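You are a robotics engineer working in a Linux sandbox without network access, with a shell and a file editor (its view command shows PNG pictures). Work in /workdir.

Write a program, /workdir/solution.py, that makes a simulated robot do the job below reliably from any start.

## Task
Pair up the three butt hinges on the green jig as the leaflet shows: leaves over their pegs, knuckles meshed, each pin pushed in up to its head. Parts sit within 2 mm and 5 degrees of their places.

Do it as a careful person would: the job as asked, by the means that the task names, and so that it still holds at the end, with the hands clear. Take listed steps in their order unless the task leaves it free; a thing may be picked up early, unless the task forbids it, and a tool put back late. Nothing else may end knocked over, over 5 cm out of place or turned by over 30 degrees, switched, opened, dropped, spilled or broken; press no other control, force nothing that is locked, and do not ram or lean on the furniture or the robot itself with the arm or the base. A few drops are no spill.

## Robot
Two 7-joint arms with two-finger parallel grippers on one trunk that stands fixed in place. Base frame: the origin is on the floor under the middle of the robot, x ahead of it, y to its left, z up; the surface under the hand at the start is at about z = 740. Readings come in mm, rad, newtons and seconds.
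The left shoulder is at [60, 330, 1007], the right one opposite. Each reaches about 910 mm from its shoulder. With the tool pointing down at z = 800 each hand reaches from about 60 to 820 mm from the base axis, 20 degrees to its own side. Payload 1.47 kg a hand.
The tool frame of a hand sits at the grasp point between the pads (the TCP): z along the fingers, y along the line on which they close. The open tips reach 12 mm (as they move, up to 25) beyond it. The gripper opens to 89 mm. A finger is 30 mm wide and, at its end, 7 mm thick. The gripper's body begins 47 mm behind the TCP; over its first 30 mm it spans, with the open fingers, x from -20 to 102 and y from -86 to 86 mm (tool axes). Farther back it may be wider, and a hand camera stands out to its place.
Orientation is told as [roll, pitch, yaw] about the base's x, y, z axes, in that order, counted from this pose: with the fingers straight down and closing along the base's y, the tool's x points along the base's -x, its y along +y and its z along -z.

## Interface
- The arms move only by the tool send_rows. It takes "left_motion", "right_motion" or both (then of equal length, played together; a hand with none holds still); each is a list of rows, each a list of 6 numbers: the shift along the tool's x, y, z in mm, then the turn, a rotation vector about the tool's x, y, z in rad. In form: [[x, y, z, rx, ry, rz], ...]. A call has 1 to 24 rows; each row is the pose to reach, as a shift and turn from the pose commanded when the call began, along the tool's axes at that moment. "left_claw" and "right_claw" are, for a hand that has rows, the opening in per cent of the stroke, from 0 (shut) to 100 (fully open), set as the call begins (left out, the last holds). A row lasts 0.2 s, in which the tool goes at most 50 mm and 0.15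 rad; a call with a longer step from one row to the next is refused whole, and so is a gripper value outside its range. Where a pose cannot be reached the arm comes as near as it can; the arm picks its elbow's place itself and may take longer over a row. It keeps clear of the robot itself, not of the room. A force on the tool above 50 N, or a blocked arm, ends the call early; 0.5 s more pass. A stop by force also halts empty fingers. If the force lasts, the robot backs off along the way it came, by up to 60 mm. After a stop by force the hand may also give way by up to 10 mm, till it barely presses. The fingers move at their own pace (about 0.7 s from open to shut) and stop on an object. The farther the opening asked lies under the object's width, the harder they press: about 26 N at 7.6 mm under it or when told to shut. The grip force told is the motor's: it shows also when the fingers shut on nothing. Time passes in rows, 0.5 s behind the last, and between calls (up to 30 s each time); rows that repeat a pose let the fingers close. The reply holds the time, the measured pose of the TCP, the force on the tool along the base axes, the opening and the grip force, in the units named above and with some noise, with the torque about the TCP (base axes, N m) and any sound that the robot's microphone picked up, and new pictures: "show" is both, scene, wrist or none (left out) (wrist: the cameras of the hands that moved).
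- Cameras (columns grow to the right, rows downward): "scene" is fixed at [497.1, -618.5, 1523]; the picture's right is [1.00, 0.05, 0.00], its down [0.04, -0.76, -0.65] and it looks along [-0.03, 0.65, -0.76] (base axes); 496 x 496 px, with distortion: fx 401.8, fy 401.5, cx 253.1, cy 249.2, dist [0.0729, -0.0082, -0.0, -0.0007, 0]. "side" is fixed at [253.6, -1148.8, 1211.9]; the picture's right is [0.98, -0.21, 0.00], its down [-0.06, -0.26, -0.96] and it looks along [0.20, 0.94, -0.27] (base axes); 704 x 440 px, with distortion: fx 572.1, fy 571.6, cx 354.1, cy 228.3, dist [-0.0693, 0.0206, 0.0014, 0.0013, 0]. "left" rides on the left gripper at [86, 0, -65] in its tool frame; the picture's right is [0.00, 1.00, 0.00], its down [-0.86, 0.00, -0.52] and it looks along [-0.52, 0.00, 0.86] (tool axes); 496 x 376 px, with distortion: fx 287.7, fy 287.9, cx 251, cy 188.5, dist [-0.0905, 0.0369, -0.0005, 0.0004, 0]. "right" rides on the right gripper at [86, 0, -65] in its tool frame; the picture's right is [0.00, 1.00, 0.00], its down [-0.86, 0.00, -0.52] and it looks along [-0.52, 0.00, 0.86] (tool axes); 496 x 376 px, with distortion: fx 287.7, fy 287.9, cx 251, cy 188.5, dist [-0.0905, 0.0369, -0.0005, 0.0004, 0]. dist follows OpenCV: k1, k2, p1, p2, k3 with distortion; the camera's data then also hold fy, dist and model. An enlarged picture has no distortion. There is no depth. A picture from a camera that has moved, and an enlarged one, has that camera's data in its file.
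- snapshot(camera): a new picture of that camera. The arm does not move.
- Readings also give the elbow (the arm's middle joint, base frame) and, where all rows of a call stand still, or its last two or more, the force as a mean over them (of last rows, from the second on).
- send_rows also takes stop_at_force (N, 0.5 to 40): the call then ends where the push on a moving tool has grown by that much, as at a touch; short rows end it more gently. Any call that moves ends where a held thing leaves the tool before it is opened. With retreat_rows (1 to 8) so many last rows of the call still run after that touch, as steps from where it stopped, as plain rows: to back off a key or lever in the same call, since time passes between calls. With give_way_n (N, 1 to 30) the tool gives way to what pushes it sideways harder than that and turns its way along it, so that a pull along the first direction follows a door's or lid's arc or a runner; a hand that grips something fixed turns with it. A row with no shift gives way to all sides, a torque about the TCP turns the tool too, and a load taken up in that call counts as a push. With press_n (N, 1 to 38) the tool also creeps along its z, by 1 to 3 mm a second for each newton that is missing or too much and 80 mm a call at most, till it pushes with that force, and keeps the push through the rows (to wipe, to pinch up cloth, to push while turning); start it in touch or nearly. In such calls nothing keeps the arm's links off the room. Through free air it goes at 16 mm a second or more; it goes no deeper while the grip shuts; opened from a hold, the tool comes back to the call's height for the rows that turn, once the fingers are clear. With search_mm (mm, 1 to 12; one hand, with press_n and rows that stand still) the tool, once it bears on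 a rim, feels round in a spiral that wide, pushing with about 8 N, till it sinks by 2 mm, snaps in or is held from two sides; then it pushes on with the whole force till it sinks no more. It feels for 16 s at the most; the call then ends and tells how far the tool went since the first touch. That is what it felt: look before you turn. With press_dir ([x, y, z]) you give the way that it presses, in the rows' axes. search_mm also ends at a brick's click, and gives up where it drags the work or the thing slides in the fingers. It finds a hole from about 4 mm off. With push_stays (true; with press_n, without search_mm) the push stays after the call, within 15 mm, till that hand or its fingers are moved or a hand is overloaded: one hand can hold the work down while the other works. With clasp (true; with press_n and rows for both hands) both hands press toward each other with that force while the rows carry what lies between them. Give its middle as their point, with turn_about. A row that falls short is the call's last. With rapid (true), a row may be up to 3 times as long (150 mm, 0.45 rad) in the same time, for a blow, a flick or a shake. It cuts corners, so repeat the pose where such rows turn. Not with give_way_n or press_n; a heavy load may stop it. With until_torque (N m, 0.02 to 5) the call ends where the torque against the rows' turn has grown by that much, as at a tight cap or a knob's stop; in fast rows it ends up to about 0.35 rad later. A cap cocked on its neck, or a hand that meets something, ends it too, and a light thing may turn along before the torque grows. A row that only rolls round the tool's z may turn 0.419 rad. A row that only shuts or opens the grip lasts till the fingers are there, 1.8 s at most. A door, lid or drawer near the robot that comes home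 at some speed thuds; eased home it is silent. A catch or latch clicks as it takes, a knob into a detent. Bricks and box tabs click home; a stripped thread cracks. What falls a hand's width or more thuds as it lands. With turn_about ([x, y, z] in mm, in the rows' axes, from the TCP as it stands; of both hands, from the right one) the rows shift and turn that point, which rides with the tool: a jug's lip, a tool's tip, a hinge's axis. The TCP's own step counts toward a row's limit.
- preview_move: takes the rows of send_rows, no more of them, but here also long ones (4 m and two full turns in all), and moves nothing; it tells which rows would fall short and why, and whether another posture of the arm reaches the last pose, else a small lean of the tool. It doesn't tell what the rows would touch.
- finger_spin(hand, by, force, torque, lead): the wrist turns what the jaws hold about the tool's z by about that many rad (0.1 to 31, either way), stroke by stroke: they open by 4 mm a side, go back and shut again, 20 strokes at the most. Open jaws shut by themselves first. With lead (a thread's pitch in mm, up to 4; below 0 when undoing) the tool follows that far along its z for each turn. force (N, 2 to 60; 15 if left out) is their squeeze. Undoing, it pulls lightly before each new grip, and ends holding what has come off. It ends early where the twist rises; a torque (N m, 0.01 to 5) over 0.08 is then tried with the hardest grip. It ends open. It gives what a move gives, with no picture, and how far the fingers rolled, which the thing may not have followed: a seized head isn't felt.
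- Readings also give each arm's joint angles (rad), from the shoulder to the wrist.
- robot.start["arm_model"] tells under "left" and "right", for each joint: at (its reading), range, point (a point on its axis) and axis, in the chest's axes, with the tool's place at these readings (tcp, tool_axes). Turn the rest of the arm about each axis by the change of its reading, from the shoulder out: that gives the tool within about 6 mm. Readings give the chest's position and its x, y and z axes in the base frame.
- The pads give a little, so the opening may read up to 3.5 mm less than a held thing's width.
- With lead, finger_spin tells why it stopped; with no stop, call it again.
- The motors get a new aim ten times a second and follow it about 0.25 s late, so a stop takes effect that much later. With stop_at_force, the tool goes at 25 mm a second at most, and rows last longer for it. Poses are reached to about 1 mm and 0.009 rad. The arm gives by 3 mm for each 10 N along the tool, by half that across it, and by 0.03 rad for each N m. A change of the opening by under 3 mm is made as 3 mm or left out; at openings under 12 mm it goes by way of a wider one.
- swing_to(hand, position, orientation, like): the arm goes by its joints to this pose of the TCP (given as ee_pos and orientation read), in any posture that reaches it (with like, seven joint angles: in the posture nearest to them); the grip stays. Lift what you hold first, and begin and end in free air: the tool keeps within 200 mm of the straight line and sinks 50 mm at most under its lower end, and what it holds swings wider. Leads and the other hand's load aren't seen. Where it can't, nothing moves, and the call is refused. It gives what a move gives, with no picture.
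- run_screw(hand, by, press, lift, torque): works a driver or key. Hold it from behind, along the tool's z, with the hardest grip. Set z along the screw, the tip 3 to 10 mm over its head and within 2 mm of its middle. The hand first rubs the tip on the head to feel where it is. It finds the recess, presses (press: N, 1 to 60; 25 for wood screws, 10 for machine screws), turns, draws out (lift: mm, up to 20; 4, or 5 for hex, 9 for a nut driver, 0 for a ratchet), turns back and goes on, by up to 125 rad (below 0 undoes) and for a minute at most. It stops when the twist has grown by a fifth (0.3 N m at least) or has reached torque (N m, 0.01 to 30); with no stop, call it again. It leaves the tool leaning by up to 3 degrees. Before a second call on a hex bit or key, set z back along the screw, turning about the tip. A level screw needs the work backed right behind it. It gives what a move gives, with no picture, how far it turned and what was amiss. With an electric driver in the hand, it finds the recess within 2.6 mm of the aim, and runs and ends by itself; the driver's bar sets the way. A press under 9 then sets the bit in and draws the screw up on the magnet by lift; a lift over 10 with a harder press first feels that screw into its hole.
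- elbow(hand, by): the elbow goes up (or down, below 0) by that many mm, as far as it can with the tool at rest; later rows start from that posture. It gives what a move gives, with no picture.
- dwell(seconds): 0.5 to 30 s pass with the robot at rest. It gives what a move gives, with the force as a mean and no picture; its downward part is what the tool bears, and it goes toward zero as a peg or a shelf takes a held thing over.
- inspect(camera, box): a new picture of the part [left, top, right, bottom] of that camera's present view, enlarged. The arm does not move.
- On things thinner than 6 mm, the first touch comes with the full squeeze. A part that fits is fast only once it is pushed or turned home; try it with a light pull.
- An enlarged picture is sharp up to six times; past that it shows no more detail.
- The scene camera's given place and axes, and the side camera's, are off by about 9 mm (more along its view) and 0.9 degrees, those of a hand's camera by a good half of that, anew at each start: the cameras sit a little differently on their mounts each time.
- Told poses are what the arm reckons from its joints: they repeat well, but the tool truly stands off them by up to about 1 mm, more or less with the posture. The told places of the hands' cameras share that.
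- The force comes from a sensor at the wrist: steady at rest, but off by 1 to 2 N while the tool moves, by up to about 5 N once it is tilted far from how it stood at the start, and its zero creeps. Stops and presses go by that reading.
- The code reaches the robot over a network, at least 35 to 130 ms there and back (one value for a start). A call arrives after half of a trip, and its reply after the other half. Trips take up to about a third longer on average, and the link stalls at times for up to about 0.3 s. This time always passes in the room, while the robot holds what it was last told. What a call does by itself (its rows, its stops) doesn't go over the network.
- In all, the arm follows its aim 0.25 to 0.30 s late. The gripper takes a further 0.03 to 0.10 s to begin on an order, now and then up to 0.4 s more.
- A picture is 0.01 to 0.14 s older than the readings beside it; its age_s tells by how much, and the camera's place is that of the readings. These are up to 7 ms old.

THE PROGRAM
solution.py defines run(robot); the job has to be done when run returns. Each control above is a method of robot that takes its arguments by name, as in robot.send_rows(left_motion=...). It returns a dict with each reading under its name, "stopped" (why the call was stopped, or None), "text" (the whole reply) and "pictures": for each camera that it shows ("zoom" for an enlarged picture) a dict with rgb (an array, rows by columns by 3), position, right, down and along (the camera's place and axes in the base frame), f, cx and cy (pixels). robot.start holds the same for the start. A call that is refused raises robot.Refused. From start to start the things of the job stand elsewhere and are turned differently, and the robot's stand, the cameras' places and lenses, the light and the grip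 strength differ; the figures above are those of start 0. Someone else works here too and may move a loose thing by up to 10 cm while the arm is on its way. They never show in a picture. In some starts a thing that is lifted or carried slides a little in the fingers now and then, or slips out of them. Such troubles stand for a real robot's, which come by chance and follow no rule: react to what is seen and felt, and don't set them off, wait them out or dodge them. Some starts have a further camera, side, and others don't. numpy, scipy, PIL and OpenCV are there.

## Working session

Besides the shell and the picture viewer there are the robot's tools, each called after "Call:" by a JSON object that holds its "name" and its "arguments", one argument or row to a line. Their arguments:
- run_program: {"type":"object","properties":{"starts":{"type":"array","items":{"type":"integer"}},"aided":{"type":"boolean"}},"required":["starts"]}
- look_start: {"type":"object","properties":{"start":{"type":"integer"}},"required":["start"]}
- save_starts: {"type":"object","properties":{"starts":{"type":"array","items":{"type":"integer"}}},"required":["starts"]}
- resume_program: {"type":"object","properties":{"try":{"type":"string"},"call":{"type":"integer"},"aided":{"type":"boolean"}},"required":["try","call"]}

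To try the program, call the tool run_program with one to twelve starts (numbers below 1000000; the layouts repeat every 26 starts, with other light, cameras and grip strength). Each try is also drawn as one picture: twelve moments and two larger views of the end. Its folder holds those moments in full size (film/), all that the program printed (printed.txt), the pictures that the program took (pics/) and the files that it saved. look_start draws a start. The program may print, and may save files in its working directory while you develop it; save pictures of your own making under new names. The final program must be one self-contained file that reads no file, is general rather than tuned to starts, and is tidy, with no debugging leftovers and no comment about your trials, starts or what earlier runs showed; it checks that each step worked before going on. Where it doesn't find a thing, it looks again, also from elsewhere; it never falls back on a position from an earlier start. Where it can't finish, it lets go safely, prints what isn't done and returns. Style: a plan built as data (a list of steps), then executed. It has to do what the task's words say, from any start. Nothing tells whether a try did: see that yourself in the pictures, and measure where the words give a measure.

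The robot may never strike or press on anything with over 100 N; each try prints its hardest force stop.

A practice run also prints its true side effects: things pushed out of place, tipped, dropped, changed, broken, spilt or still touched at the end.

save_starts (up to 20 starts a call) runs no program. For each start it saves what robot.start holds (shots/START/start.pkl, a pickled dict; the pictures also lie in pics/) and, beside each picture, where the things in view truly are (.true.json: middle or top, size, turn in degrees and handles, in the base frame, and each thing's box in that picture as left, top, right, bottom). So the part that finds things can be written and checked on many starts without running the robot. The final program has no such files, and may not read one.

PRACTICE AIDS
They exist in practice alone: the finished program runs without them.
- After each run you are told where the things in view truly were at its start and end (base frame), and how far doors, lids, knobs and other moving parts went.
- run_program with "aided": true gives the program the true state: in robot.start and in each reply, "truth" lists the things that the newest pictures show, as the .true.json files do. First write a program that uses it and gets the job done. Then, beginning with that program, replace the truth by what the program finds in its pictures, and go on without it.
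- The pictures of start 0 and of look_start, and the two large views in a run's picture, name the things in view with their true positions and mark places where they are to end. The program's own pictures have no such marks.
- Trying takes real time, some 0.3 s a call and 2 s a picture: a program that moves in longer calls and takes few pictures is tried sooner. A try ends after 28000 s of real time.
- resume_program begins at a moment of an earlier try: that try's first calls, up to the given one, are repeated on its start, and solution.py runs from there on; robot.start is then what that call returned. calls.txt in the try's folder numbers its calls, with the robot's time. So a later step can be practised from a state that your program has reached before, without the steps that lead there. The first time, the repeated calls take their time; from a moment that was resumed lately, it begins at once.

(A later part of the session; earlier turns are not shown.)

```bash
cd /workdir && ls && ls runs | tail -5 && wc -l src/*.py && cat mk.sh sm.sh sv.sh && cat src/g_job.py src/h_plan.py
```

```text
ba0.py
core.py
core_old.py
dbg.py
dev.txt
ds.pkl
ds.py
ds2.py
e1.py
e2.py
ed.py
geo0.pkl
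geo1.pkl
geofit.py
gfing.py
gjig.pkl
gjig.py
gleaf.py
gpin.py
he0.npy
jl.py
lay.py
lib0.py
mk.sh
mont.py
off.py
old
pics
res.py
runs
shots
sim1.py
sim2.py
sim3.py
sim4.py
sim5.py
sim6.py
sim7.py
sim8.py
sim9.py
sm.sh
solution.py
src
start0
sv.sh
t1.py
t10.py
t11.py
t12.py
t13.py
t14.py
t15.py
t16.pkl
t16.py
t17.py
t18.py
t19.py
t2.py
t20.py
t21.py
t22.py
t23.py
t24.py
t25.log
t25.pkl
t25.py
t26.py
t27.py
t28.py
t29.py
t3.py
t4.py
t5.py
t6.py
t7.py
t8.py
t9.py
tri.py
v
045_start57
045_start59
046_start59
047_start59
048_start59
  339 src/a_geometry.py
   58 src/b_arm.py
  167 src/c_vision.py
   99 src/d_search.py
   32 src/dev_collect.py
  107 src/e_motion.py
  252 src/f_grips.py
  549 src/g_job.py
   43 src/h_plan.py
   15 src/x1.py
   24 src/x2.py
  123 src/z_dev.py
   30 src/z_drop.py
    5 src/z_far.py
   18 src/z_move.py
   11 src/z_resume.py
    2 src/z_state.py
 1874 total
#!/bin/bash
cd /workdir; cat src/[a-h]_*.py > core.py; cat core.py "$@" > solution.py
#!/bin/bash
# short summary of runs
cd /workdir; for d in "$@"; do for r in runs/${d}*; do echo "# $r"; grep -h "SETBACK\|SLID\|SHORT\|STOP\|TRUTH\|REFUSED\|SOUND\|PUTDOWN\|^END\|^FINAL\|Error" $r/dev.txt | cut -c1-${W:-190} | head -${N:-25}; done; done
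#!/bin/bash
cd /workdir; grep -v "^   f\|gap [0-9.]* F\|CROSS\|GRIP.*None" runs/$1*/dev.txt | cut -c1-${W:-160} | head -${N:-60}

# ---------------------------------------------------------------- the job

CARRY_Z = 802.0         # a carried part's underside passes over everything at this height
CLEAR_Z = 880.0         # and the empty tool at this one
SLANTS = ((0.5, 0), (-0.5, 0), (0, -0.45), (0, 0.45))
NUDGES = ((0, 0), (0.8, 0), (-0.8, 0), (0, 0.8), (0, -0.8))


@dataclass
class Load:
    part: Part
    grip: Grip
    pose: np.ndarray    # of the part, in the tool's frame


class Job:
    """The actions of the job. One arm works at a time while the other keeps out of its way."""

    def __init__(self, robot):
        self.arms = {1: Arm(robot, "left", 1), -1: Arm(robot, "right", -1)}
        self.bench = Bench()
        self.arm = None
        self.load = None
        self.surveys = 0

    # -- getting about

    def use(self, side):
        if self.arm is not self.arms[side]:
            self.park(self.arms[-side])
            self.arm = self.arms[side]

    def use_near(self, spot, side):
        """Take the arm of this side, unless the spot is too far off for it or too near the other arm."""
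        mine, other = self.arms[side], self.arms[-side]
        near = mine.range_to(spot) < max(835, other.range_to(spot)) and mine.across(spot[1]) < MOST_ACROSS
        self.use(side if near else -side)

    def rise(self, arm):
        if arm.pose[2, 3] < CLEAR_Z - 2:
            arm.move(drawn_up(arm.pose, CLEAR_Z - arm.pose[2, 3]), step=12, settle=0)

    def park(self, arm):
        self.rise(arm)
        arm.swing(shift(400, np.clip(arm.jig[1, 3] + arm.side * PARKED, -430, 430), 1060) @ leaning(0.3))

    def travel(self, pose, gap=STROKE):
        """Bring the empty hand to a pose above the things."""
        self.rise(self.arm)
        if not (self.arm.swing(lifted(pose, max(0, CLEAR_Z - pose[2, 3]))) and self.arm.move(pose, gap=gap)):
            raise Setback("the hand does not get there")

    def viewpoint(self, spot, distance, slant=(0, 0)):
        """The tool's pose for a picture of a spot, tipped about the spot's x and y by `slant`."""
        spot = np.array([spot[0], min(spot[1], self.bench.wall - 145), 765])
        return shift(*spot) @ turn(*slant) @ shift(*-spot) @ self.arm.looking_at(spot, distance)

    def look_at(self, spot, distance, slant=(0, 0)):
        self.travel(self.viewpoint(spot, distance, slant))
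        return self.arm.look()

    # -- getting to know the bench

    def find_jig(self):
        x, y = ((520, 230), (600, 170), (450, 300))[self.surveys % 3]
        self.surveys += 1
        found = []
        for arm in self.arms.values():
            arm.swing(shift(x, arm.side * y, 1090) @ leaning(0.54))
            view = arm.look()
            arm.wood = wood_colour(view)
            found.append(match_jig(view, arm.wood))
        score, jig = max(found, key=lambda match: match[0])
        if score < 0.25:
            raise Setback("the jig is not to be seen")
        for arm in self.arms.values():
            arm.jig = jig

    def calibrate(self, side):
        """Find how the camera sits on the hand, from three pictures of the jig and the fingers."""
        self.use(side)
        arm, views = self.arm, []
        for yaw, lean, distance, aside, gap in ((0, 0.85, 290, 0, STROKE), (0.3, 0.6, 230, 60, STROKE),
                                                (-0.6, 0.7, 240, 40, 45)):
            self.travel(arm.looking_at(apply(arm.jig, (50, side * aside, 30)), distance, lean, side * yaw), gap)
            views.append(arm.look())
            if len(views) == 1:
                arm.jig = match_jig(views[0], arm.wood)[1]
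        fits = [fit_mount(views, shift(z=z), arm.jig, at_once) for z, at_once in product((0, -10, 10), (3, 1))]
        support, mount, jig = max(fits, key=itemgetter(0))
        if support < 0.6:
            raise Setback("the jig is not clearly seen")
        arm.mount, arm.jig = mount, jig

    def take_stock(self, side):
        """Note roughly where the parts of one side lie, and on the left where the wall stands."""
        self.use(side)
        self.travel(shift(520, np.clip(self.arm.jig[1, 3] + side * 260, -330, 330), 1070) @ leaning(0.54))
        view = self.arm.look()
        if side > 0:
            self.bench.wall = wall_beside(view, self.arm.wood, self.arm.jig)
        for part in PARTS:
            if (part.side > 0) == (side > 0):
                score, self.bench.lies[part] = match_part([view], self.arm.wood, part, part.racked)[0]
                if score > 0.2:
                    self.bench.racks[part] = self.bench.lies[part]

    # -- finding a loose part

    def screens(self, view):
        """What may hide a part in a picture."""
        return [view.sight_hand()] + [view.sight(model, lambda pose=pose: pose, sought=False)
                                      for model, pose in self.bench.fixtures(self.arm.jig)]

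    def matches(self, part, views, rest, count, cells):
        found = match_part(views, self.arm.wood, part, rest, count, cells, self.bench.mates(self.arm.jig, part))
        return [pose for score, pose in found if score > 0.25 and on_bench(part.middle(pose), self.arm.jig)]

    def ways_to_lie(self, part, views):
        """Lists of poses at which the part may lie in some pictures, each with whether it would lie level."""
        for rest in (part.racked, part.flat):
            yield self.matches(part, views, rest, 2, 300), True
        seat = self.arm.jig @ part.seat
        if not part.is_pin and norm((self.bench.lies[part] - seat)[:3, 3]) < 40:
            yield [seat, lifted(seat, PEG_HEIGHT)], False
        for height in (6, 16, 28, 42):
            found = self.matches(part, views, lifted(part.flat, height), 2, 300)
            yield [pose @ tilt for pose in found for tilt in part.tilts], False
        if not part.is_pin:
            for height, roll in product((20, 32), (1.1, -1.1, 1.9, -1.9, 2.3, -2.3)):
                on_edge = shift(z=BENCH_Z + height) @ turn(x=roll) @ shift(*-part.model.middle)
                found = self.matches(part, views, on_edge, 1, 300)
                yield [shift(y=aside) @ pose for pose in found for aside in (0, 8, -8)], False

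    def likeness(self, part, views, guesses, level=False):
        """(quality, pose) of the part's best fit to some pictures, starting from each of the guesses."""
        screens, best = [screen for view in views for screen in self.screens(view)], (0.0, None)
        fixed = self.bench.fixtures(self.arm.jig) + [(LEAFLET, self.arm.jig)]
        for guess in guesses:
            lie = Unknown(guess, (4, 4, 1 if level else 6), (0.005, 0.005, 0.06) if level else 0.15)
            seen = [view.sight(part.model, lambda: lie.pose) for view in views]
            fit(seen + screens, [lie], (5, 4, 3, 2, 2) if level else (8, 6, 5, 4, 3, 2, 2))
            quality = np.mean([one.support * min(1, 0.25 + one.shown) for one in seen]) + 0.04 * level
            if quality > best[0] and self.bench.apart(part.model, lie.pose, fixed) > -2:
                best = quality, upright(lie.pose) if part.is_pin else lie.pose
        return best

    def recognise(self, part, views):
        """(quality, pose) of what looks most like the part in two pictures."""
        best = 0.0, None
        for guesses, level in self.ways_to_lie(part, views):
            best = max(best, self.likeness(part, views, guesses, level), key=itemgetter(0))
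            if best[0] > 0.8:
                break
        return best

    def confirm(self, part, views, pose):
        """(quality, pose) after slanted looks, which tell a leaf's faces apart; none if it is the other leaf."""
        spot, other, best = part.middle(pose), part.other_leaf, (0.0, pose)
        rivals = [rival for rival in self.matches(other, views, other.racked, 2, 300)
                  if not part.is_pin and norm(other.middle(rival) - spot) < 30]
        slants = [slant for slant in SLANTS if self.bench.ease(self.arm, self.viewpoint(spot, 230, slant)) > 0.5]
        views = views + [self.look_at(spot, 230, slant) for slant in slants[:2]]
        for _ in range(3):
            best = max(best, self.likeness(part, views, [best[1] @ tilt for tilt in part.tilts]), key=itemgetter(0))
        return best if self.likeness(other, views, rivals, level=True)[0] < best[0] + 0.05 else (0.0, None)

    def examine(self, part, guess):
        """Look at a place from either side of the part's length; its pose if it is there, else None."""
        for _ in range(2):
            spot, across = part.middle(guess), turn(z=heading(guess))[:3, 1]
            self.use_near(spot, part.side or -1)
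            spot[1] = min(spot[1], self.bench.wall - 180)
            views = [self.look_at(spot + aside * across, 230) for aside in (35, -35)]
            quality, pose = self.recognise(part, views)
            if quality < 0.35:
                return None
            if norm((part.middle(pose) - part.middle(guess))[:2]) < 50 and abs(across @ pose[:3, 0]) < 0.6:
                break
            guess = pose
        if quality < 0.78 or part in self.bench.handled:
            quality, pose = self.confirm(part, views, pose)
        return pose if quality > 0.63 else None

    def guesses(self, part):
        """Where the part was last, then what looks like it round there, then anywhere on the bench."""
        yield self.bench.lies[part]
        last = part.middle(self.bench.lies[part])[:2]
        lookouts = np.array(list(product((450, 660), self.arm.jig[1, 3] + np.array([-400, -130, 130, 400]))))
        for spot in [last] + sorted(lookouts, key=lambda spot: norm(spot - last)):
            self.use_near(spot, part.side or -1)
            with suppress(Setback):
                yield from self.matches(part, [self.look_at(spot, 330)], lifted(part.flat, 14), 3, 560)

    def find(self, part):
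        tried = []
        for guess in self.guesses(part):
            if all(norm((part.middle(guess) - spot)[:2]) > 20 for spot in tried[1:]):
                tried.append(part.middle(guess))
                with suppress(Setback):
                    if (pose := self.examine(part, guess)) is not None:
                        above = underside(part.model, pose) - BENCH_Z
                        self.bench.lies[part] = lifted(pose, -above) if above < 2.5 else pose
                        return
        raise Setback("it is not to be seen")

    # -- handling a part

    def load_pose(self):
        return self.arm.pose @ self.load.pose

    def carry(self, *poses, **options):
        """Move the held part through poses of its own. Tells whether it got there."""
        arrived = self.arm.move(*[pose @ inv(self.load.pose) for pose in poses], **options)
        self.feel_load()
        return arrived

    def feel_load(self):
        load = self.load
        self.bench.lies[load.part] = self.load_pose()
        if self.arm.gap < load.grip.width - 5 or "left the tool" in (self.arm.stopped or ""):
            self.load = None
            self.arm.set_gap(load.grip.width + load.grip.spare)
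            raise Setback("it slipped out of the fingers")

    def at_height(self, pose, height):
        """A pose of the held part, raised or lowered until its underside is at this height."""
        return lifted(pose, height - underside(self.load.part.model, pose))

    def carry_over(self, pose):
        """Bring the held part over a pose of its own, low over the things if it can."""
        far = norm(six(inv(self.load_pose()) @ pose)[3:]) > 1.1
        if not ((not far and self.carry_low(pose)) or self.carry_high(pose)):
            raise Setback("the hand does not get there with it")

    def carry_low(self, pose):
        arm, load = self.arm, self.load
        self.carry(self.at_height(self.load_pose(), CARRY_Z), step=15, settle=0)
        corners = np.vstack([apply(load.pose, load.part.model.corners), hand_model(round(arm.gap)).corners])
        goal = self.at_height(pose, CARRY_Z) @ inv(load.pose)
        arrived = arm.swing(goal) if arm.dip(goal, corners) < 4 else arm.move(goal, step=25)
        self.feel_load()
        return arrived

    def carry_high(self, pose):
        """Go by way of an easy posture, from which the wrist can turn either way."""
        self.carry(self.at_height(self.load_pose(), CLEAR_Z), step=15, settle=0)
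        between = (self.load_pose()[:3, 3] + pose[:3, 3]) / 2
        for goal in (self.viewpoint(between, 300), self.at_height(pose, CLEAR_Z) @ inv(self.load.pose)):
            arrived = self.arm.swing(goal)
            self.feel_load()
        return arrived and self.carry(self.at_height(pose, CARRY_Z), step=15)

    def grasp(self, part, grip):
        """Take hold of a part whose pose is known, after a closer look at it."""
        arm, lie = self.arm, self.bench.lies[part]
        pose = lie @ grip.pose
        self.travel(drawn_up(pose, max(45, CLEAR_Z - pose[2, 3])), grip.width + grip.spare)
        if not arm.move(drawn_up(pose, 22), step=15):
            raise Setback("the hand does not get there")
        view, closer = arm.look(), Unknown(lie, (2, 2, 1.2), (0.01, 0.01, 0.03))
        seen = view.sight(part.model, lambda: closer.pose)
        fit([seen] + self.screens(view), [closer], (6, 4, 3, 2, 2))
        if seen.support < 0.4:
            raise Setback("it is not where it was")
        lie = self.bench.lies[part] = closer.pose
        if not arm.move(lie @ grip.pose, step=3, force=5) and norm((arm.pose - lie @ grip.pose)[:3, 3]) > 2:
            self.bench.failed.append(pose)
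            raise Setback("the fingers met something")
< truncated lines 381-383 >
... > 3:
            arm.set_gap(grip.width + grip.spare)
            self.bench.failed.append(pose)
            raise Setback("the fingers missed it")
        self.load = Load(part, grip, held)

    def release(self, backward=False):
        arm = self.arm
        arm.set_gap(arm.gap + self.load.grip.spare + 1)
        self.load = None
        arm.move(arm.pose @ shift(z=-35) if backward else drawn_up(arm.pose, 18), step=6, settle=0)

    def pick_up(self, part):
        """Lift a part that was just found, or else push it clear. Tells whether it is held in a fitting grip."""
        bench, sides = self.bench, (self.arm.side, -self.arm.side)
        for choice, side in product((bench.fitting_grip, bench.righting_grip, bench.any_grip), sides):
            if grip := choice(self.arms[side], part):
                self.use(side)
                self.grasp(part, grip)
                self.carry(lifted(self.load_pose(), 10), step=4, settle=0)
                return choice == bench.fitting_grip
        for side in sides:
            if push := bench.way_out(self.arms[side], part):
                self.use(side)
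                self.push_clear(part, *push)
                return False
        raise Setback("there is no room to grip it")

    def push_clear(self, part, start, end):
        self.travel(drawn_up(start, 45), 0)
        if not self.arm.move(start, step=4, force=5):
            self.bench.failed.append(start)
            raise Setback("the fingers met something")
        self.arm.move(end, step=4, force=8)
        self.bench.lies[part] = self.arm.pose @ inv(start) @ self.bench.lies[part]

    def set_down(self, pose):
        """Lower the held part to a pose, or until it touches something, and let it go."""
        self.carry(lifted(pose, -1), step=2, force=4)
        self.release(backward=True)

    def put_down(self):
        """Lay the held part on a clear place of the bench."""
        pose = self.bench.clear_place(self.arm, self.load.part, self.load.grip)
        self.carry_over(pose)
        self.carry(lifted(pose, 20), step=15, settle=0)
        self.set_down(pose)

    def fetch(self, part):
        """Have the part in a fitting grip, by way of the bench if need be, unless it turns out to be in its place."""
        for _ in range(5):
            if self.load:
                self.put_down()
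            self.find(part)
            if part not in self.bench.handled and abs(self.bench.lies[part][2, 3] - part.racked[2, 3]) < 3:
                self.bench.racks[part] = self.bench.lies[part]
            self.bench.handled.add(part)
            offset = inv(self.arm.jig @ part.seat) @ self.bench.lies[part]
            settled = entered(part, offset) if part.is_pin else in_place(part, six(offset))
            if settled or self.pick_up(part):
                return
        raise Setback("there is no grip that would put it in place")

    # -- working at the jig

    def sight_jig(self, arm, view, without=None):
        """The jig's pose as an unknown, and the sightings of it and of the parts in place that tell it."""
        jig = Unknown(arm.jig, (1.5, 1.5, 1.0), (0.002, 0.002, 0.005))
        return jig, [view.sight_hand(), view.sight(JIG, lambda: jig.pose)] + [
            view.sight(part.model, lambda part=part: jig.pose @ part.seat)
            for part in PARTS if part in self.bench.seated and part != without]

    def measure_load(self, helper=None):
        """See how the part sits in the fingers, where it may have slid, and where the jig is from here."""
        arm, load, view = self.arm, self.load, self.arm.look()
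        jig, around = self.sight_jig(arm, view)
        jigs, cameras = [jig], [(view, load.part.model, lambda: view.from_tool)]
        if helper:
            beside = helper.look_closer()
            same_jig, more = self.sight_jig(helper, beside)
            jigs.append(same_jig)
            cameras.append((beside, load.part.centre_line,
                            lambda: inv(beside.camera) @ same_jig.pose @ inv(jig.pose) @ arm.pose))
            around += more + [Sighting(beside, model, cameras[1][2], sought=False) for model in (view.hand, PALM)]

        def sight_load(hold, sought=True):
            return [Sighting(one, model, lambda tool=tool: tool() @ hold.pose, sought) for one, model, tool in cameras]

        fit(around + sight_load(load, sought=False), jigs)
        hands, best = [one for one in around if not one.sought], (0.4, None)
        for slide in (0, -5, 5):
            hold = Unknown(load.pose @ shift(x=slide), (3, 1, 2), (0.03, 0.06, 0.02))
            seen = sight_load(hold)
            fit(seen + hands, [hold])
            if seen[0].support > best[0] + 0.05:
                best = seen[0].support, hold
        if (hold := best[1]) is None:
            raise Setback("it is not clearly seen in the fingers")
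        fit(around + sight_load(hold), jigs + [hold], (3, 2))
        arm.jig = jig.pose
        load.pose = inv(arm.pose) @ upright(arm.pose @ hold.pose) if load.part.is_pin else hold.pose

    def line_up(self, offset, helper=None):
        """Bring the held part to an offset from its seat, by sight."""
        place = self.load.part.seat @ offset
        self.measure_load()
        for _ in range(4):
            self.carry(self.arm.jig @ place, step=10, settle=3)
            self.measure_load(helper)
            error = six(inv(self.arm.jig @ place) @ self.load_pose())
            if norm(error[:3]) < 2 and norm(error[3:]) < 0.025:
                return
        raise Setback("it does not line up")

    def off_seat(self):
        return six(inv(self.arm.jig @ self.load.part.seat) @ self.load_pose())

    def lower_leaf(self, part):
        self.carry_over(self.arm.jig @ part.seat)
        for x, y in NUDGES:
            self.line_up(shift(z=15))
            seat = self.arm.jig @ part.seat @ shift(x, y)
            self.carry(lifted(seat, 13), lifted(seat, self.bench.release_height(part)), step=1.2, force=6)
            if self.off_seat()[2] < 5.5:
                return
            self.carry(lifted(self.load_pose(), 15 - self.off_seat()[2]), step=3)
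        raise Setback("it does not go over its pegs")

    def drawn_back(self):
        """The held pin's pose once it is drawn straight back out of the knuckles."""
        return self.load_pose() @ shift(x=-self.off_seat()[0] - self.load.part.hinge.length - SHORT_OF)

    def enter_pin(self, part):
        """Slide the held pin into the knuckles as far as it goes lightly, lined up with the other hand's camera too."""
        helper, length = self.arms[-self.arm.side], part.hinge.length
        start = shift(-length - SHORT_OF, 0, 0.5)
        self.carry_over(self.arm.jig @ part.seat @ start)
        try:
            helper.watch(apply(helper.jig @ part.seat, (-30, 0, 5)))
            for y, z in NUDGES:
                self.line_up(start, helper)
                seat = self.arm.jig @ part.seat @ shift(0, 1.5 * y, 0.5 + 1.5 * z)
                if self.carry(seat @ shift(x=-length - 2), seat @ shift(x=9 - length), step=1.5, force=5, settle=0):
                    self.carry(self.arm.jig @ part.seat @ shift(-LEFT_OUT, 0, 0.5), step=3, force=5, settle=0)
                if self.off_seat()[0] > -0.65 * length:
                    return
                self.carry(self.drawn_back(), step=4)
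            raise Setback("it does not enter the knuckles")
        finally:
            self.park(helper)

    def push_home(self, part, out):
        """Push a pin that stands `out` from its seat with the shut fingers, until its head bears on the knuckle."""
        arm, seat = self.arm, self.arm.jig @ part.seat
        behind = seat @ shift(x=-out - 7)
        nose = self.bench.choose(arm, part, map(nose_on_head, (0.45, 0.6, 0.75, 0.3, 0.15)), [behind, seat])
        if not nose:
            raise Setback("there is no room behind it")
        self.travel(drawn_up(behind @ nose.pose, 45), 0)
        if not arm.move(behind @ nose.pose, step=5, force=5):
            raise Setback("the hand does not get behind it")
        if arm.move(seat @ shift(x=-max(3, out / 8)) @ nose.pose, step=4, force=14, settle=0):
            arm.move(seat @ shift(x=3) @ nose.pose, step=1.5, force=7)
        else:
            self.bench.jammed.add(part)
        arm.move(shift(x=-8) @ arm.pose, step=4, settle=0)

    def seat_offset(self, view, part):
        """How far a part is off its seat in a picture, or None if it is not seen there."""
        jig, around = self.sight_jig(self.arm, view, without=part)
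        fit(around + [view.sight(part.model, lambda: jig.pose @ part.seat, sought=False)], [jig])
        self.arm.jig = jig.pose
        for one in around:
            one.sought = False
        if not part.is_pin:
            lies, radii, best = [Unknown(part.seat, 2, 0.03)], (8, 6, 4, 3, 2, 2), (0.58, None)
        elif (reach := sticking_out(view, part, jig.pose @ part.seat)) > 8:
            lies = [Unknown(part.seat @ shift(x=HEAD_LENGTH - reach + x), (2, 0.4, 0.4), 0.004) for x in (-1, 0, 1, 2)]
            radii, best = (3, 2, 2), (0.25, None)
        else:
            return None
        for lie in lies:
            seen = view.sight(part.model, lambda: jig.pose @ lie.pose)
            fit(around + [seen], [lie], radii)
            if seen.support > best[0]:
                best = seen.support, six(inv(part.seat) @ lie.pose)
        return best[1]

    def look_at_station(self, hinge):
        spot = hinge.length / 2 - 20, hinge.station, 0
        self.use_near(apply(self.arm.jig, spot), self.arm.side)
        return self.look_at(apply(self.arm.jig, spot), 200)

    def check(self, view, parts):
        """Parts that a picture does not show in their places count as loose."""
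        for part in parts:
            offset = self.seat_offset(view, part)
            if offset is None or not in_place(part, offset):
                self.bench.seated.discard(part)
                raise Setback(f"the {part} is not in its place")
            self.bench.seated.add(part)
            self.bench.lies[part] = self.arm.jig @ part.seat

    def lay_leaf(self, part):
        self.fetch(part)
        if self.load:
            self.lower_leaf(part)
            self.release()
        beside = [leaf for leaf in part.hinge.leaves if leaf in self.bench.seated and leaf != part]
        self.check(self.look_at_station(part.hinge), beside + [part])

    def in_bore(self, part):
        """How far a pin that was left in the knuckles stands out from its seat; None if it is not there."""
        if self.load or not entered(part, inv(self.arm.jig @ part.seat) @ self.bench.lies[part]):
            return None
        view = self.look_at_station(part.hinge)
        self.check(view, part.hinge.leaves)
        offset = self.seat_offset(view, part)
        return None if offset is None else max(0, -offset[0])

    def draw_out(self, part, out):
        """Take a pin that has jammed by its head again, and draw it out of the knuckles."""
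        self.bench.jammed.discard(part)
        self.bench.lies[part] = self.arm.jig @ part.seat @ shift(x=-out)
        if not (grip := self.bench.fitting_grip(self.arm, part)):
            raise Setback("there is no room to grip it")
        self.grasp(part, grip)
        if not self.carry(self.drawn_back(), step=3, force=12):
            self.release()
            raise Setback("it is stuck")

    def insert_pin(self, part):
        out = self.in_bore(part)
        if out is None or (out > LEFT_OUT and part in self.bench.jammed):
            if out is None:
                self.fetch(part)
            else:
                self.draw_out(part, out)
            if self.load:
                self.enter_pin(part)
                self.release()
            if (out := self.in_bore(part)) is None:
                raise Setback("it is not in the knuckles")
        self.push_home(part, out)
        self.inspect(part.hinge)

    def inspect(self, hinge):
        self.check(self.look_at_station(hinge), hinge.leaves + (Part(hinge, 0),))

    def let_go(self):
        """Put down whatever is held and take both hands away."""
        for way in (self.put_down, lambda: self.set_down(self.at_height(self.load_pose(), BENCH_Z))):
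            if self.load:
                with suppress(Setback, self.arm.robot.Refused):
                    way()
        if self.arm:
            self.park(self.arm)


def on_bench(spot, jig):
    """Whether a spot lies on the stretch of bench that belongs to the jig."""
    return 270 < spot[0] < 880 and spot[1] > jig[1, 3] - 520


def entered(pin, pose):
    """Whether, by its pose in the frame of its seat, a pin has its tip in the knuckles."""
    x, y, z = apply(pose, (pin.hinge.length, 0, 0))
    return 0 < x < pin.hinge.length + 10 and math.hypot(y, z) < 5


def in_place(part, offset):
    """Whether, by its offset from the seat, a pin is in up to its head or a leaf is down over both its pegs."""
    if part.is_pin:
        return offset[0] > -1.2 and norm(offset[:3]) < 2.5 and norm(offset[4:]) < 0.06
    moves = apply(frame(offset[:3], offset[3:]), part.model.corners) - part.model.corners
    return norm(moves[:, :2], axis=1).max() < 2.2 and -5 < moves[:, 2].min() and moves[:, 2].max() < PEG_HEIGHT / 2


# ---------------------------------------------------------------- the plan

@dataclass(frozen=True)
class Step:
    title: str
    action: callable
    subjects: tuple = ()
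    part: Part = None       # the step counts as done only while this part stays in place
    tries: int = 3


def hinge_steps(hinge):
    pin = Part(hinge, 0)
    return ([Step(f"lay the {leaf} over its pegs", Job.lay_leaf, (leaf,), leaf, 8) for leaf in hinge.leaves]
            + [Step(f"push the {pin} in up to its head", Job.insert_pin, (pin,), pin, 8)])


PLAN = ([Step("find the jig", Job.find_jig),
         Step("calibrate the right camera", Job.calibrate, (-1,)),
         Step("look over the parts on the right", Job.take_stock, (-1,)),
         Step("calibrate the left camera", Job.calibrate, (1,)),
         Step("look over the parts on the left", Job.take_stock, (1,))]
        + [step for hinge in HINGES for step in hinge_steps(hinge)]
        + [Step(f"inspect the {hinge.finish} hinge", Job.inspect, (hinge,)) for hinge in HINGES[:-1]])


def run(robot):
    job, done, tries = Job(robot), set(), Counter()

    def open_steps():
        return [step for step in PLAN if not (step.part in job.bench.seated if step.part else step in done)]

    while (steps := open_steps()) and tries[steps[0]] < steps[0].tries:
        step = steps[0]
        tries[step] += 1
        try:
            step.action(job, *step.subjects)
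            done.add(step)
        except Exception as setback:        # whatever went wrong, the step is tried anew or the hands let go
            print(f"Could not {step.title}: {setback}.")
    job.let_go()
    print("Not done: " + "; ".join(step.title for step in steps) if steps else "All three hinges are paired up.")
```

```bash
cd /workdir && ./mk.sh src/z_dev.py && awk 'length>120' core.py | head; cat src/z_dev.py; sed -n 205,222p src/g_job.py
```

```text
# ======== development logging
import pickle, traceback, sys, os, time
np.set_printoptions(precision=2,suppress=True,linewidth=200)
LOG=open('dev.txt','w'); N=[0]; CALL=[0]; TRUTH={}; PICS=[]; LAST={}; JOB=[None]; PEND=[]; JOINTS=[]
def log(*a): print(*a,file=LOG,flush=True)
def fmt(v): return '['+' '.join(f'{x:.1f}' for x in v[:3])+'|'+' '.join(f'{1000*x:.0f}' for x in v[3:])+']'
def pfmt(p): return '('+' '.join(f'{x:.0f}' for x in p[:3,3])+f' h{math.degrees(heading(p)):.0f} p{math.degrees(math.asin(p[2,0])):.0f} r{math.degrees(math.atan2(p[2,1],p[2,2])):.0f})'
def caller(skip=('carry','travel','look_at','carry_over','likeness')):
    f=sys._getframe(2)
    while f and (not isinstance(f.f_locals.get('self'),Job) or f.f_code.co_name in skip or f.f_code.co_name.startswith('<')): f=f.f_back
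    return f.f_code.co_name if f else '?'
def draw(sightings,scale=2):
    ims={}
    for s in sightings:
        if not s.sought: continue
        im=ims.setdefault(id(s.view),cv2.resize(s.view.image[...,::-1].astype('uint8'),None,fx=scale,fy=scale,interpolation=cv2.INTER_CUBIC))
        keep=s.support,s.shown; r=s.measure(sightings,2); s.support,s.shown=keep
        if not r: continue
        for q,o in zip(s.view.pixels(apply(s.place(),s.model.points[r[0]])),r[2]):
            x,y=np.round((q+.5)*scale-.5).astype(int); im[y:y+2,x:x+2]=(0,255,0) if abs(o)<.9 else (0,0,255)
    return list(ims.values())
_fit=fit
def fit(sightings,unknowns,*a,**k):
    r=_fit(sightings,unknowns,*a,**k); N[0]+=1; c=caller()
    sup=' '.join(f'{s.support:.2f}/{s.shown:.1f}' for s in sightings if s.sought and s.shown>.02)
    if c=='measure_load' and not a:
        if unknowns[0].spread[0]==3: PEND.append(np.mean([s.support for s in sightings if s.sought]))
        return r
    if c in('recognise','confirm') and np.mean([s.support for s in sightings if s.sought])<0.6: return r
    if c=='seat_offset' and unknowns[0].spread[0]==1.5: return r
    log(f'   f{N[0]}',c,' '.join(fmt(u.offset) for u in unknowns[:3]),pfmt(unknowns[0].pose) if c in('recognise','confirm') else '','sup',sup)
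    cv2.imwrite(f'f{N[0]:03d}.jpg',np.hstack([i[:740] for i in draw(sightings)[-2:]]) if c=='measure_load' else draw(sightings)[-1])
    return r
_move=Arm.move
def move(self,*p,**k):
    r=_move(self,*p,**k); e=six(inv(p[-1])@self.pose); e[:3]=(self.pose-p[-1])[:3,3]
    if k.get('force') or not r: log(f'   c{CALL[0]}',caller(),self.name[0],self.pose[:3,3].round(1),'err',fmt(e),'F',LAST['r'][self.name+'_force'],'gap',self.gap,(self.stopped or '')[:90], '' if r else 'SHORT')
    if not r and not self.stopped: log('   TEXT',' | '.join(l for l in LAST['r']['text'].split('\n') if not l.startswith(('left_','right_','chest','time')))[:200],LAST['r'][self.name+'_joint angles'])
    return r
Arm.move=move
_dip=Arm.dip
def dip(self,pose,corners):
    r=_dip(self,pose,corners); log(f'   c{CALL[0]} CROSS',self.name[0],f'dip {r:.0f} z {pose[2,3]:.0f}',self.angles[[2,4,5,6]]); return r
Arm.dip=dip
def wrap(cls,name,before=None,after=None):
    f=getattr(cls,name)
    def g(self,*a,**k):
        if before: before(self,*a,**k)
        r=f(self,*a,**k)
        if after: after(r,self,*a,**k)
        return r
    setattr(cls,name,g)
def tname(p): return str(p).replace('pin','button-head pin')
def terr(part,pose):
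    t=TRUTH.get(tname(part))
    return '' if t is None or pose is None else f"truth-est {(np.array(t['centre'])-part.middle(pose)).round(1)} yaw {(t['yaw']+(-90 if part.side>0 else 90)-math.degrees(heading(pose))+180)%360-180:.0f} tilt {t['tilt']}"
wrap(Arm,'set_gap',after=lambda r,s,g: log(f'   c{CALL[0]} gap',s.gap,'F',LAST['r'][s.name+'_force'],s.stopped or ''))
for _n in ('recognise','confirm'): wrap(Job,_n,after=lambda r,s,part,views,*a: log(f'  RECOG c{CALL[0]} {part} q {r[0]:.2f} v{2+2*len(a)}',r[1] is not None and pfmt(r[1]),terr(part,r[1])))
def _ml0(s,h=None): PEND.clear(); LAST['hold']=s.load.pose
def _ml(r,s,h=None):
    d=six(inv(LAST['hold'])@s.load.pose)
    log(f'  HELD c{CALL[0]}',fmt(d),'sups',' '.join(f'{100*x:.0f}' for x in PEND),terr(s.load.part,s.load_pose()),'SLID' if norm(d[:3])>3 or norm(d[4:])>.04 else '')
wrap(Job,'measure_load',_ml0,_ml)
wrap(Job,'seat_offset',None,lambda r,s,v,part,*a: log(f'  SEAT c{CALL[0]} {part}',r is not None and fmt(r),terr(part,s.arm.jig@part.seat)))
def gfmt(T): return f'yaw {math.atan2(T[0,1],-T[1,1]):.2f} lean {math.atan2(T[2,0],-T[2,2]):.2f} roll {-math.asin(T[2,1]):.2f}'
for _n in ('fitting_grip','righting_grip','any_grip'):
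    wrap(Bench,_n,after=lambda r,s,arm,part,_n=_n: log('  GRIP',arm.name,_n,r and (f'{gfmt(s.lies[part]@r.pose)} width {r.width:.0f} spare {r.spare} ease {s.ease(arm,s.lies[part]@r.pose):.2f}')))
wrap(Bench,'way_out',after=lambda r,s,arm,part: log('  GRIP way_out',arm.name,r and (pfmt(r[0]),pfmt(r[1]))))
wrap(Bench,'clear_place',after=lambda r,s,arm,part,grip: log('  PUTDOWN at',pfmt(r),gfmt(r@grip.pose)))
def _step(step):
    def act(job,*a):
        JOB[0]=job; log('==',step.title,'call',CALL[0],'t',LAST.get('r',{}).get('time_s'))
        try: step.action(job,*a)
        except Exception as e:
            log('SETBACK',f'c{CALL[0]}',step.title,':',type(e).__name__,e,'' if isinstance(e,Setback) else traceback.format_exc()); raise
        if step.action is Job.take_stock:
            log('  wall',job.bench.wall,'jig',pfmt(job.arm.jig),'d',job.bench.wall-job.arm.jig[1,3])
            for p,l in job.bench.lies.items():
                if (p.side>0)==(a[0]>0): log('  STOCK',p,p in job.bench.racks,terr(p,l))
    return Step(step.title,act,step.subjects,step.part,step.tries)
PLAN=[_step(s) for s in PLAN]
class Spy:
    def __init__(s,r): s._r=r; s.start=r.start; s.Refused=r.Refused
    def __getattr__(s,n):
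        f=getattr(s._r,n)
        def g(**k):
            try: r=f(**k)
            except s.Refused as e:
                log('   REFUSED',n,str(e)[:200]); raise
            CALL[0]+=1
            if 'time_s' in r and 'left_force' in r: LAST['r']=r
            if 'left_joint angles' in r: JOINTS.append((CALL[0],n,caller(()),r['left_joint angles'],r['right_joint angles'],r['left_elbow'],r['right_elbow'],r['left_ee_pos'],r['right_ee_pos'],r.get('stopped')))
            job=JOB[0]; held=tname(job.load.part) if job and job.load else None
            for t in r.get('truth') or []:
                key=t['name']+('L' if t['name']=='parts board' and t['centre'][1]>0 else ''); o=TRUTH.get(key); TRUTH[key]=t
                if o and key!=held and any(w in key for w in ('leaf','pin','board')) and (norm(np.subtract(o['centre'],t['centre']))>3.5 or abs((o['yaw']-t['yaw']+180)%360-180)>3):
                    log('   TRUTH c%d'%CALL[0],key,o['centre'],o['yaw'],'->',t['centre'],t['yaw'],'tilt',t['tilt'])
            if held in TRUTH and caller(())!='release' and 'left_force' in r and r.get('truth') and any(t['name']==held for t in r['truth']):
                a=job.arm; P=frame(r[a.name+'_ee_pos']); P[:3,:3]=Rotation.from_euler('xyz',r[a.name+'_orientation']).as_matrix()@TOOL_AT_ZERO
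                t=TRUTH[held]; c=apply(inv(P),t['centre']); o=LAST.get('inhand')
                if o and o[0] is job.load and norm(c-o[1])>2.6: log('   SLIDE c%d'%CALL[0],caller(()),held,(P[:3,:3]@(c-o[1])).round(1),'tilt',o[2],'->',t['tilt'],'at',t['centre'],'gap',r[a.name+'_finger_gap'])
                LAST['inhand']=job.load,c,t['tilt']
            if r.get('stopped') and 'force' not in r['stopped'] and 'push' not in r['stopped']: log('   STOP c%d'%CALL[0],n,r['stopped'][:150])
            snd=[l for l in r.get('text','').split('\n') if 'sound' in l.lower() or 'heard' in l.lower()]
            if snd: log('   SOUND',snd)
            if n in('snapshot','inspect'):
                a=job and job.arms[1 if k['camera']=='left' else -1]
                PICS.append(dict(call=CALL[0],who=caller(),pic=r['pictures'].get('zoom') or r['pictures'][k['camera']],truth=r.get('truth'),side=a.side,gap=a.gap,mount=a.mount,wood=a.wood,jig=a.jig,pose=a.pose,
                    seated=[PARTS.index(p) for p in job.bench.seated],lies={PARTS.index(p):l for p,l in job.bench.lies.items()},load=job.load and (PARTS.index(job.load.part),job.load.pose)))
            return r
        return g
_run=run
def run(robot):
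    t0=time.process_time()
    try: _run(Spy(robot))
    except Exception: log(traceback.format_exc()); print('EXC',traceback.format_exc()[-300:])
    log('END calls',CALL[0],'t',LAST['r']['time_s'],'cpu',round(time.process_time()-t0))
    job=JOB[0]
    if TRUTH: log('FINAL',' '.join(f"{norm(np.array(TRUTH[tname(p)]['centre'])-p.middle(job.arm.jig@p.seat)):.1f}" for p in PARTS if tname(p) in TRUTH))
    pickle.dump((JOINTS,robot.start['arm_model'],robot.start['chest position'],job.bench.wall),open('joints.pkl','wb'))
    pickle.dump(PICS,open('pics.pkl','wb'))
                        return
        raise Setback("it is not to be seen")

    # -- handling a part

    def load_pose(self):
        return self.arm.pose @ self.load.pose

    def carry(self, *poses, **options):
        """Move the held part through poses of its own. Tells whether it got there."""
        arrived = self.arm.move(*[pose @ inv(self.load.pose) for pose in poses], **options)
        self.feel_load()
        return arrived

    def feel_load(self):
        load = self.load
        self.bench.lies[load.part] = self.load_pose()
        if self.arm.gap < load.grip.width - 5 or "left the tool" in (self.arm.stopped or ""):
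```

Call:
{"name": "run_program", "arguments": {
  "starts": [59,52,53,54],
  "aided": true
}}

```text
start 59: the program ran to its end; ended at 558 s after 386 calls; force stops 0; side effects: none; picture: runs/049_start59/film.png
truly, at the start (base frame, mm): steel three-knuckle leaf middle [580.0, 228.0, 768.0], turned 124.0 degrees; steel two-knuckle leaf middle [586.0, -152.0, 768.0], turned -95.0 degrees; steel button-head pin middle [737.0, -145.0, 765.0], turned -80.0 degrees; brass three-knuckle leaf middle [499.0, 347.0, 768.0], turned 124.0 degrees; brass two-knuckle leaf middle [580.0, -224.0, 768.0], turned -95.0 degrees; brass button-head pin middle [739.0, -195.0, 765.0], turned -80.0 degrees; black three-knuckle leaf middle [540.0, 288.0, 768.0], turned 124.0 degrees; black two-knuckle leaf middle [592.0, -80.0, 768.0], turned -95.0 degrees; black button-head pin middle [742.0, -245.0, 765.0], turned -80.0 degrees; parts board middle [586.0, -152.0, 751.0], turned -95.0 degrees; grooved roller middle [579.0, -450.0, 748.0], turned -90.0 degrees; pin cradle middle [737.0, -195.0, 752.0], turned -80.0 degrees; parts board middle [540.0, 288.0, 751.0], turned -56.0 degrees
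truly, at the end (base frame, mm): steel three-knuckle leaf middle [714.0, 204.0, 780.0], turned 90.0 degrees; steel two-knuckle leaf middle [714.0, 172.0, 780.0], turned -90.0 degrees; steel button-head pin middle [707.0, 188.0, 780.0], turned -90.0 degrees; brass three-knuckle leaf middle [708.0, 105.0, 780.0], turned 90.0 degrees; brass two-knuckle leaf middle [708.0, 75.0, 780.0], turned -90.0 degrees; brass button-head pin middle [701.0, 90.0, 780.0], turned -90.0 degrees; black three-knuckle leaf middle [702.0, 5.0, 780.0], turned 91.0 degrees; black two-knuckle leaf middle [702.0, -21.0, 780.0], turned -90.0 degrees; black button-head pin middle [696.0, -8.0, 780.0], turned 90.0 degrees; parts board middle [540.0, 288.0, 751.0], turned -56.0 degrees; parts board middle [586.0, -152.0, 751.0], turned -95.0 degrees; grooved roller middle [579.0, -450.0, 748.0], turned -90.0 degrees; grooved roller middle [564.0, -525.0, 748.0], turned -90.0 degrees
Could not push the black pin in up to its head: it slipped out of the fingers.
Could not push the black pin in up to its head: it slipped out of the fingers.
All three hinges are paired up.

start 52: the program ran to its end; ended at 337 s after 205 calls; force stops 0; side effects: none; picture: runs/049_start52/film.png
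truly, at the start (base frame, mm): steel three-knuckle leaf middle [378.0, 135.0, 768.0], turned 61.0 degrees; steel two-knuckle leaf middle [466.0, -189.0, 768.0], turned -123.0 degrees; steel button-head pin middle [690.0, -162.0, 765.0], turned -94.0 degrees; brass three-knuckle leaf middle [448.0, 260.0, 768.0], turned 61.0 degrees; brass two-knuckle leaf middle [426.0, -249.0, 768.0], turned -123.0 degrees; brass button-head pin middle [681.0, -212.0, 765.0], turned -94.0 degrees; black three-knuckle leaf middle [413.0, 198.0, 768.0], turned 61.0 degrees; black two-knuckle leaf middle [505.0, -129.0, 768.0], turned -123.0 degrees; black button-head pin middle [671.0, -261.0, 765.0], turned -94.0 degrees; parts board middle [413.0, 198.0, 751.0], turned -119.0 degrees; parts board middle [466.0, -189.0, 751.0], turned -123.0 degrees; grooved roller middle [529.0, -500.0, 748.0], turned -90.0 degrees; pin cradle middle [678.0, -211.0, 752.0], turned -94.0 degrees
truly, at the end (base frame, mm): steel three-knuckle leaf middle [664.0, 154.0, 780.0], turned 90.0 degrees; steel two-knuckle leaf middle [465.0, -189.0, 768.0], turned -123.0 degrees; steel button-head pin middle [690.0, -162.0, 765.0], turned -94.0 degrees; brass three-knuckle leaf middle [448.0, 260.0, 768.0], turned 61.0 degrees; brass two-knuckle leaf middle [426.0, -249.0, 768.0], turned -123.0 degrees; brass button-head pin middle [681.0, -212.0, 765.0], turned -94.0 degrees; black three-knuckle leaf middle [413.0, 198.0, 768.0], turned 61.0 degrees; black two-knuckle leaf middle [505.0, -129.0, 768.0], turned -123.0 degrees; black button-head pin middle [671.0, -261.0, 765.0], turned -94.0 degrees; parts board middle [465.0, -189.0, 751.0], turned -123.0 degrees; parts board middle [413.0, 198.0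, 751.0], turned -119.0 degrees; grooved roller middle [529.0, -500.0, 748.0], turned -90.0 degrees; pin cradle middle [678.0, -211.0, 752.0], turned -94.0 degrees; grooved roller middle [514.0, -575.0, 748.0], turned -90.0 degrees; grooved roller middle [599.0, -545.0, 748.0], turned -90.0 degrees
Could not lay the steel two-knuckle leaf over its pegs: it is not where it was.
Could not lay the steel two-knuckle leaf over its pegs: the fingers met something.
Could not lay the steel two-knuckle leaf over its pegs: the fingers met something.
Could not lay the steel two-knuckle leaf over its pegs: it is not where it was.
Could not lay the steel two-knuckle leaf over its pegs: it is not where it was.
Could not lay the steel two-knuckle leaf over its pegs: it is not where it was.
Could not lay the steel two-knuckle leaf over its pegs: it is not where it was.
Could not lay the steel two-knuckle leaf over its pegs: it is not where it was.
Not done: lay the steel two-knuckle leaf over its pegs; push the steel pin in up to its head; lay the brass three-knuckle leaf over its pegs; lay the brass two-knuckle leaf over its pegs; push the brass pin in up to its head; lay the black three-knuckle leaf over its pegs; lay the black two-knuckle leaf over its pegs; push the black pin in up to its head; inspect the steel hinge; inspect the brass hinge

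start 53: the program ran to its end; ended at 529 s after 349 calls; force stops 0; side effects: none; picture: runs/049_start53/film.png
truly, at the start (base frame, mm): steel three-knuckle leaf middle [543.0, 152.0, 768.0], turned 82.0 degrees; steel two-knuckle leaf middle [578.0, -256.0, 768.0], turned -123.0 degrees; steel button-head pin middle [745.0, -251.0, 765.0], turned -90.0 degrees; brass three-knuckle leaf middle [564.0, 294.0, 768.0], turned 82.0 degrees; brass two-knuckle leaf middle [539.0, -317.0, 768.0], turned -123.0 degrees; brass button-head pin middle [739.0, -301.0, 765.0], turned -90.0 degrees; black three-knuckle leaf middle [554.0, 223.0, 768.0], turned 82.0 degrees; black two-knuckle leaf middle [617.0, -196.0, 768.0], turned -123.0 degrees; black button-head pin middle [733.0, -351.0, 765.0], turned -90.0 degrees; parts board middle [578.0, -256.0, 751.0], turned -123.0 degrees; parts board middle [554.0, 223.0, 751.0], turned -98.0 degrees
truly, at the end (base frame, mm): steel three-knuckle leaf middle [714.0, 104.0, 780.0], turned 90.0 degrees; steel two-knuckle leaf middle [714.0, 72.0, 780.0], turned -90.0 degrees; steel button-head pin middle [708.0, 88.0, 780.0], turned -90.0 degrees; brass three-knuckle leaf middle [708.0, 4.0, 780.0], turned 90.0 degrees; brass two-knuckle leaf middle [708.0, -25.0, 780.0], turned -90.0 degrees; brass button-head pin middle [702.0, -10.0, 780.0], turned -90.0 degrees; black three-knuckle leaf middle [702.0, -95.0, 780.0], turned 90.0 degrees; black two-knuckle leaf middle [702.0, -121.0, 780.0], turned -90.0 degrees; black button-head pin middle [696.0, -108.0, 780.0], turned -90.0 degrees; parts board middle [554.0, 223.0, 751.0], turned -98.0 degrees; parts board middle [578.0, -256.0, 751.0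], turned -123.0 degrees; grooved roller middle [579.0, -550.0, 748.0], turned -90.0 degrees; grooved roller middle [564.0, -625.0, 748.0], turned -90.0 degrees
Could not lay the black three-knuckle leaf over its pegs: it slipped out of the fingers.
All three hinges are paired up.

start 54: the program ran to its end; ended at 492 s after 330 calls; force stops 0; side effects: none; picture: runs/049_start54/film.png
truly, at the start (base frame, mm): steel three-knuckle leaf middle [535.0, 74.0, 768.0], turned 111.0 degrees; steel two-knuckle leaf middle [490.0, -315.0, 768.0], turned -124.0 degrees; steel button-head pin middle [692.0, -271.0, 765.0], turned -81.0 degrees; brass three-knuckle leaf middle [485.0, 208.0, 768.0], turned 111.0 degrees; brass two-knuckle leaf middle [450.0, -374.0, 768.0], turned -124.0 degrees; brass button-head pin middle [694.0, -321.0, 765.0], turned -81.0 degrees; black three-knuckle leaf middle [510.0, 141.0, 768.0], turned 111.0 degrees; black two-knuckle leaf middle [531.0, -255.0, 768.0], turned -124.0 degrees; black button-head pin middle [696.0, -372.0, 765.0], turned -81.0 degrees; parts board middle [510.0, 141.0, 751.0], turned -69.0 degrees; parts board middle [490.0, -315.0, 751.0], turned -124.0 degrees
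truly, at the end (base frame, mm): steel three-knuckle leaf middle [664.0, 104.0, 780.0], turned 90.0 degrees; steel two-knuckle leaf middle [664.0, 72.0, 780.0], turned -90.0 degrees; steel button-head pin middle [658.0, 88.0, 780.0], turned -90.0 degrees; brass three-knuckle leaf middle [658.0, 5.0, 780.0], turned 90.0 degrees; brass two-knuckle leaf middle [658.0, -25.0, 780.0], turned -91.0 degrees; brass button-head pin middle [651.0, -10.0, 780.0], turned -90.0 degrees; black three-knuckle leaf middle [652.0, -95.0, 780.0], turned 90.0 degrees; black two-knuckle leaf middle [652.0, -121.0, 780.0], turned -90.0 degrees; black button-head pin middle [645.0, -108.0, 780.0], turned -90.0 degrees; parts board middle [490.0, -315.0, 751.0], turned -124.0 degrees; parts board middle [510.0, 141.0, 751.0], turned -69.0 degrees; grooved roller middle [529.0, -550.0, 748.0], turned -90.0 degrees; pin cradle middle [692.0, -322.0, 752.0], turned -81.0 degrees; grooved roller middle [514.0, -625.0, 748.0], turned -90.0 degrees; grooved roller middle [599.0, -595.0, 748.0], turned -90.0 degrees
All three hinges are paired up.
```

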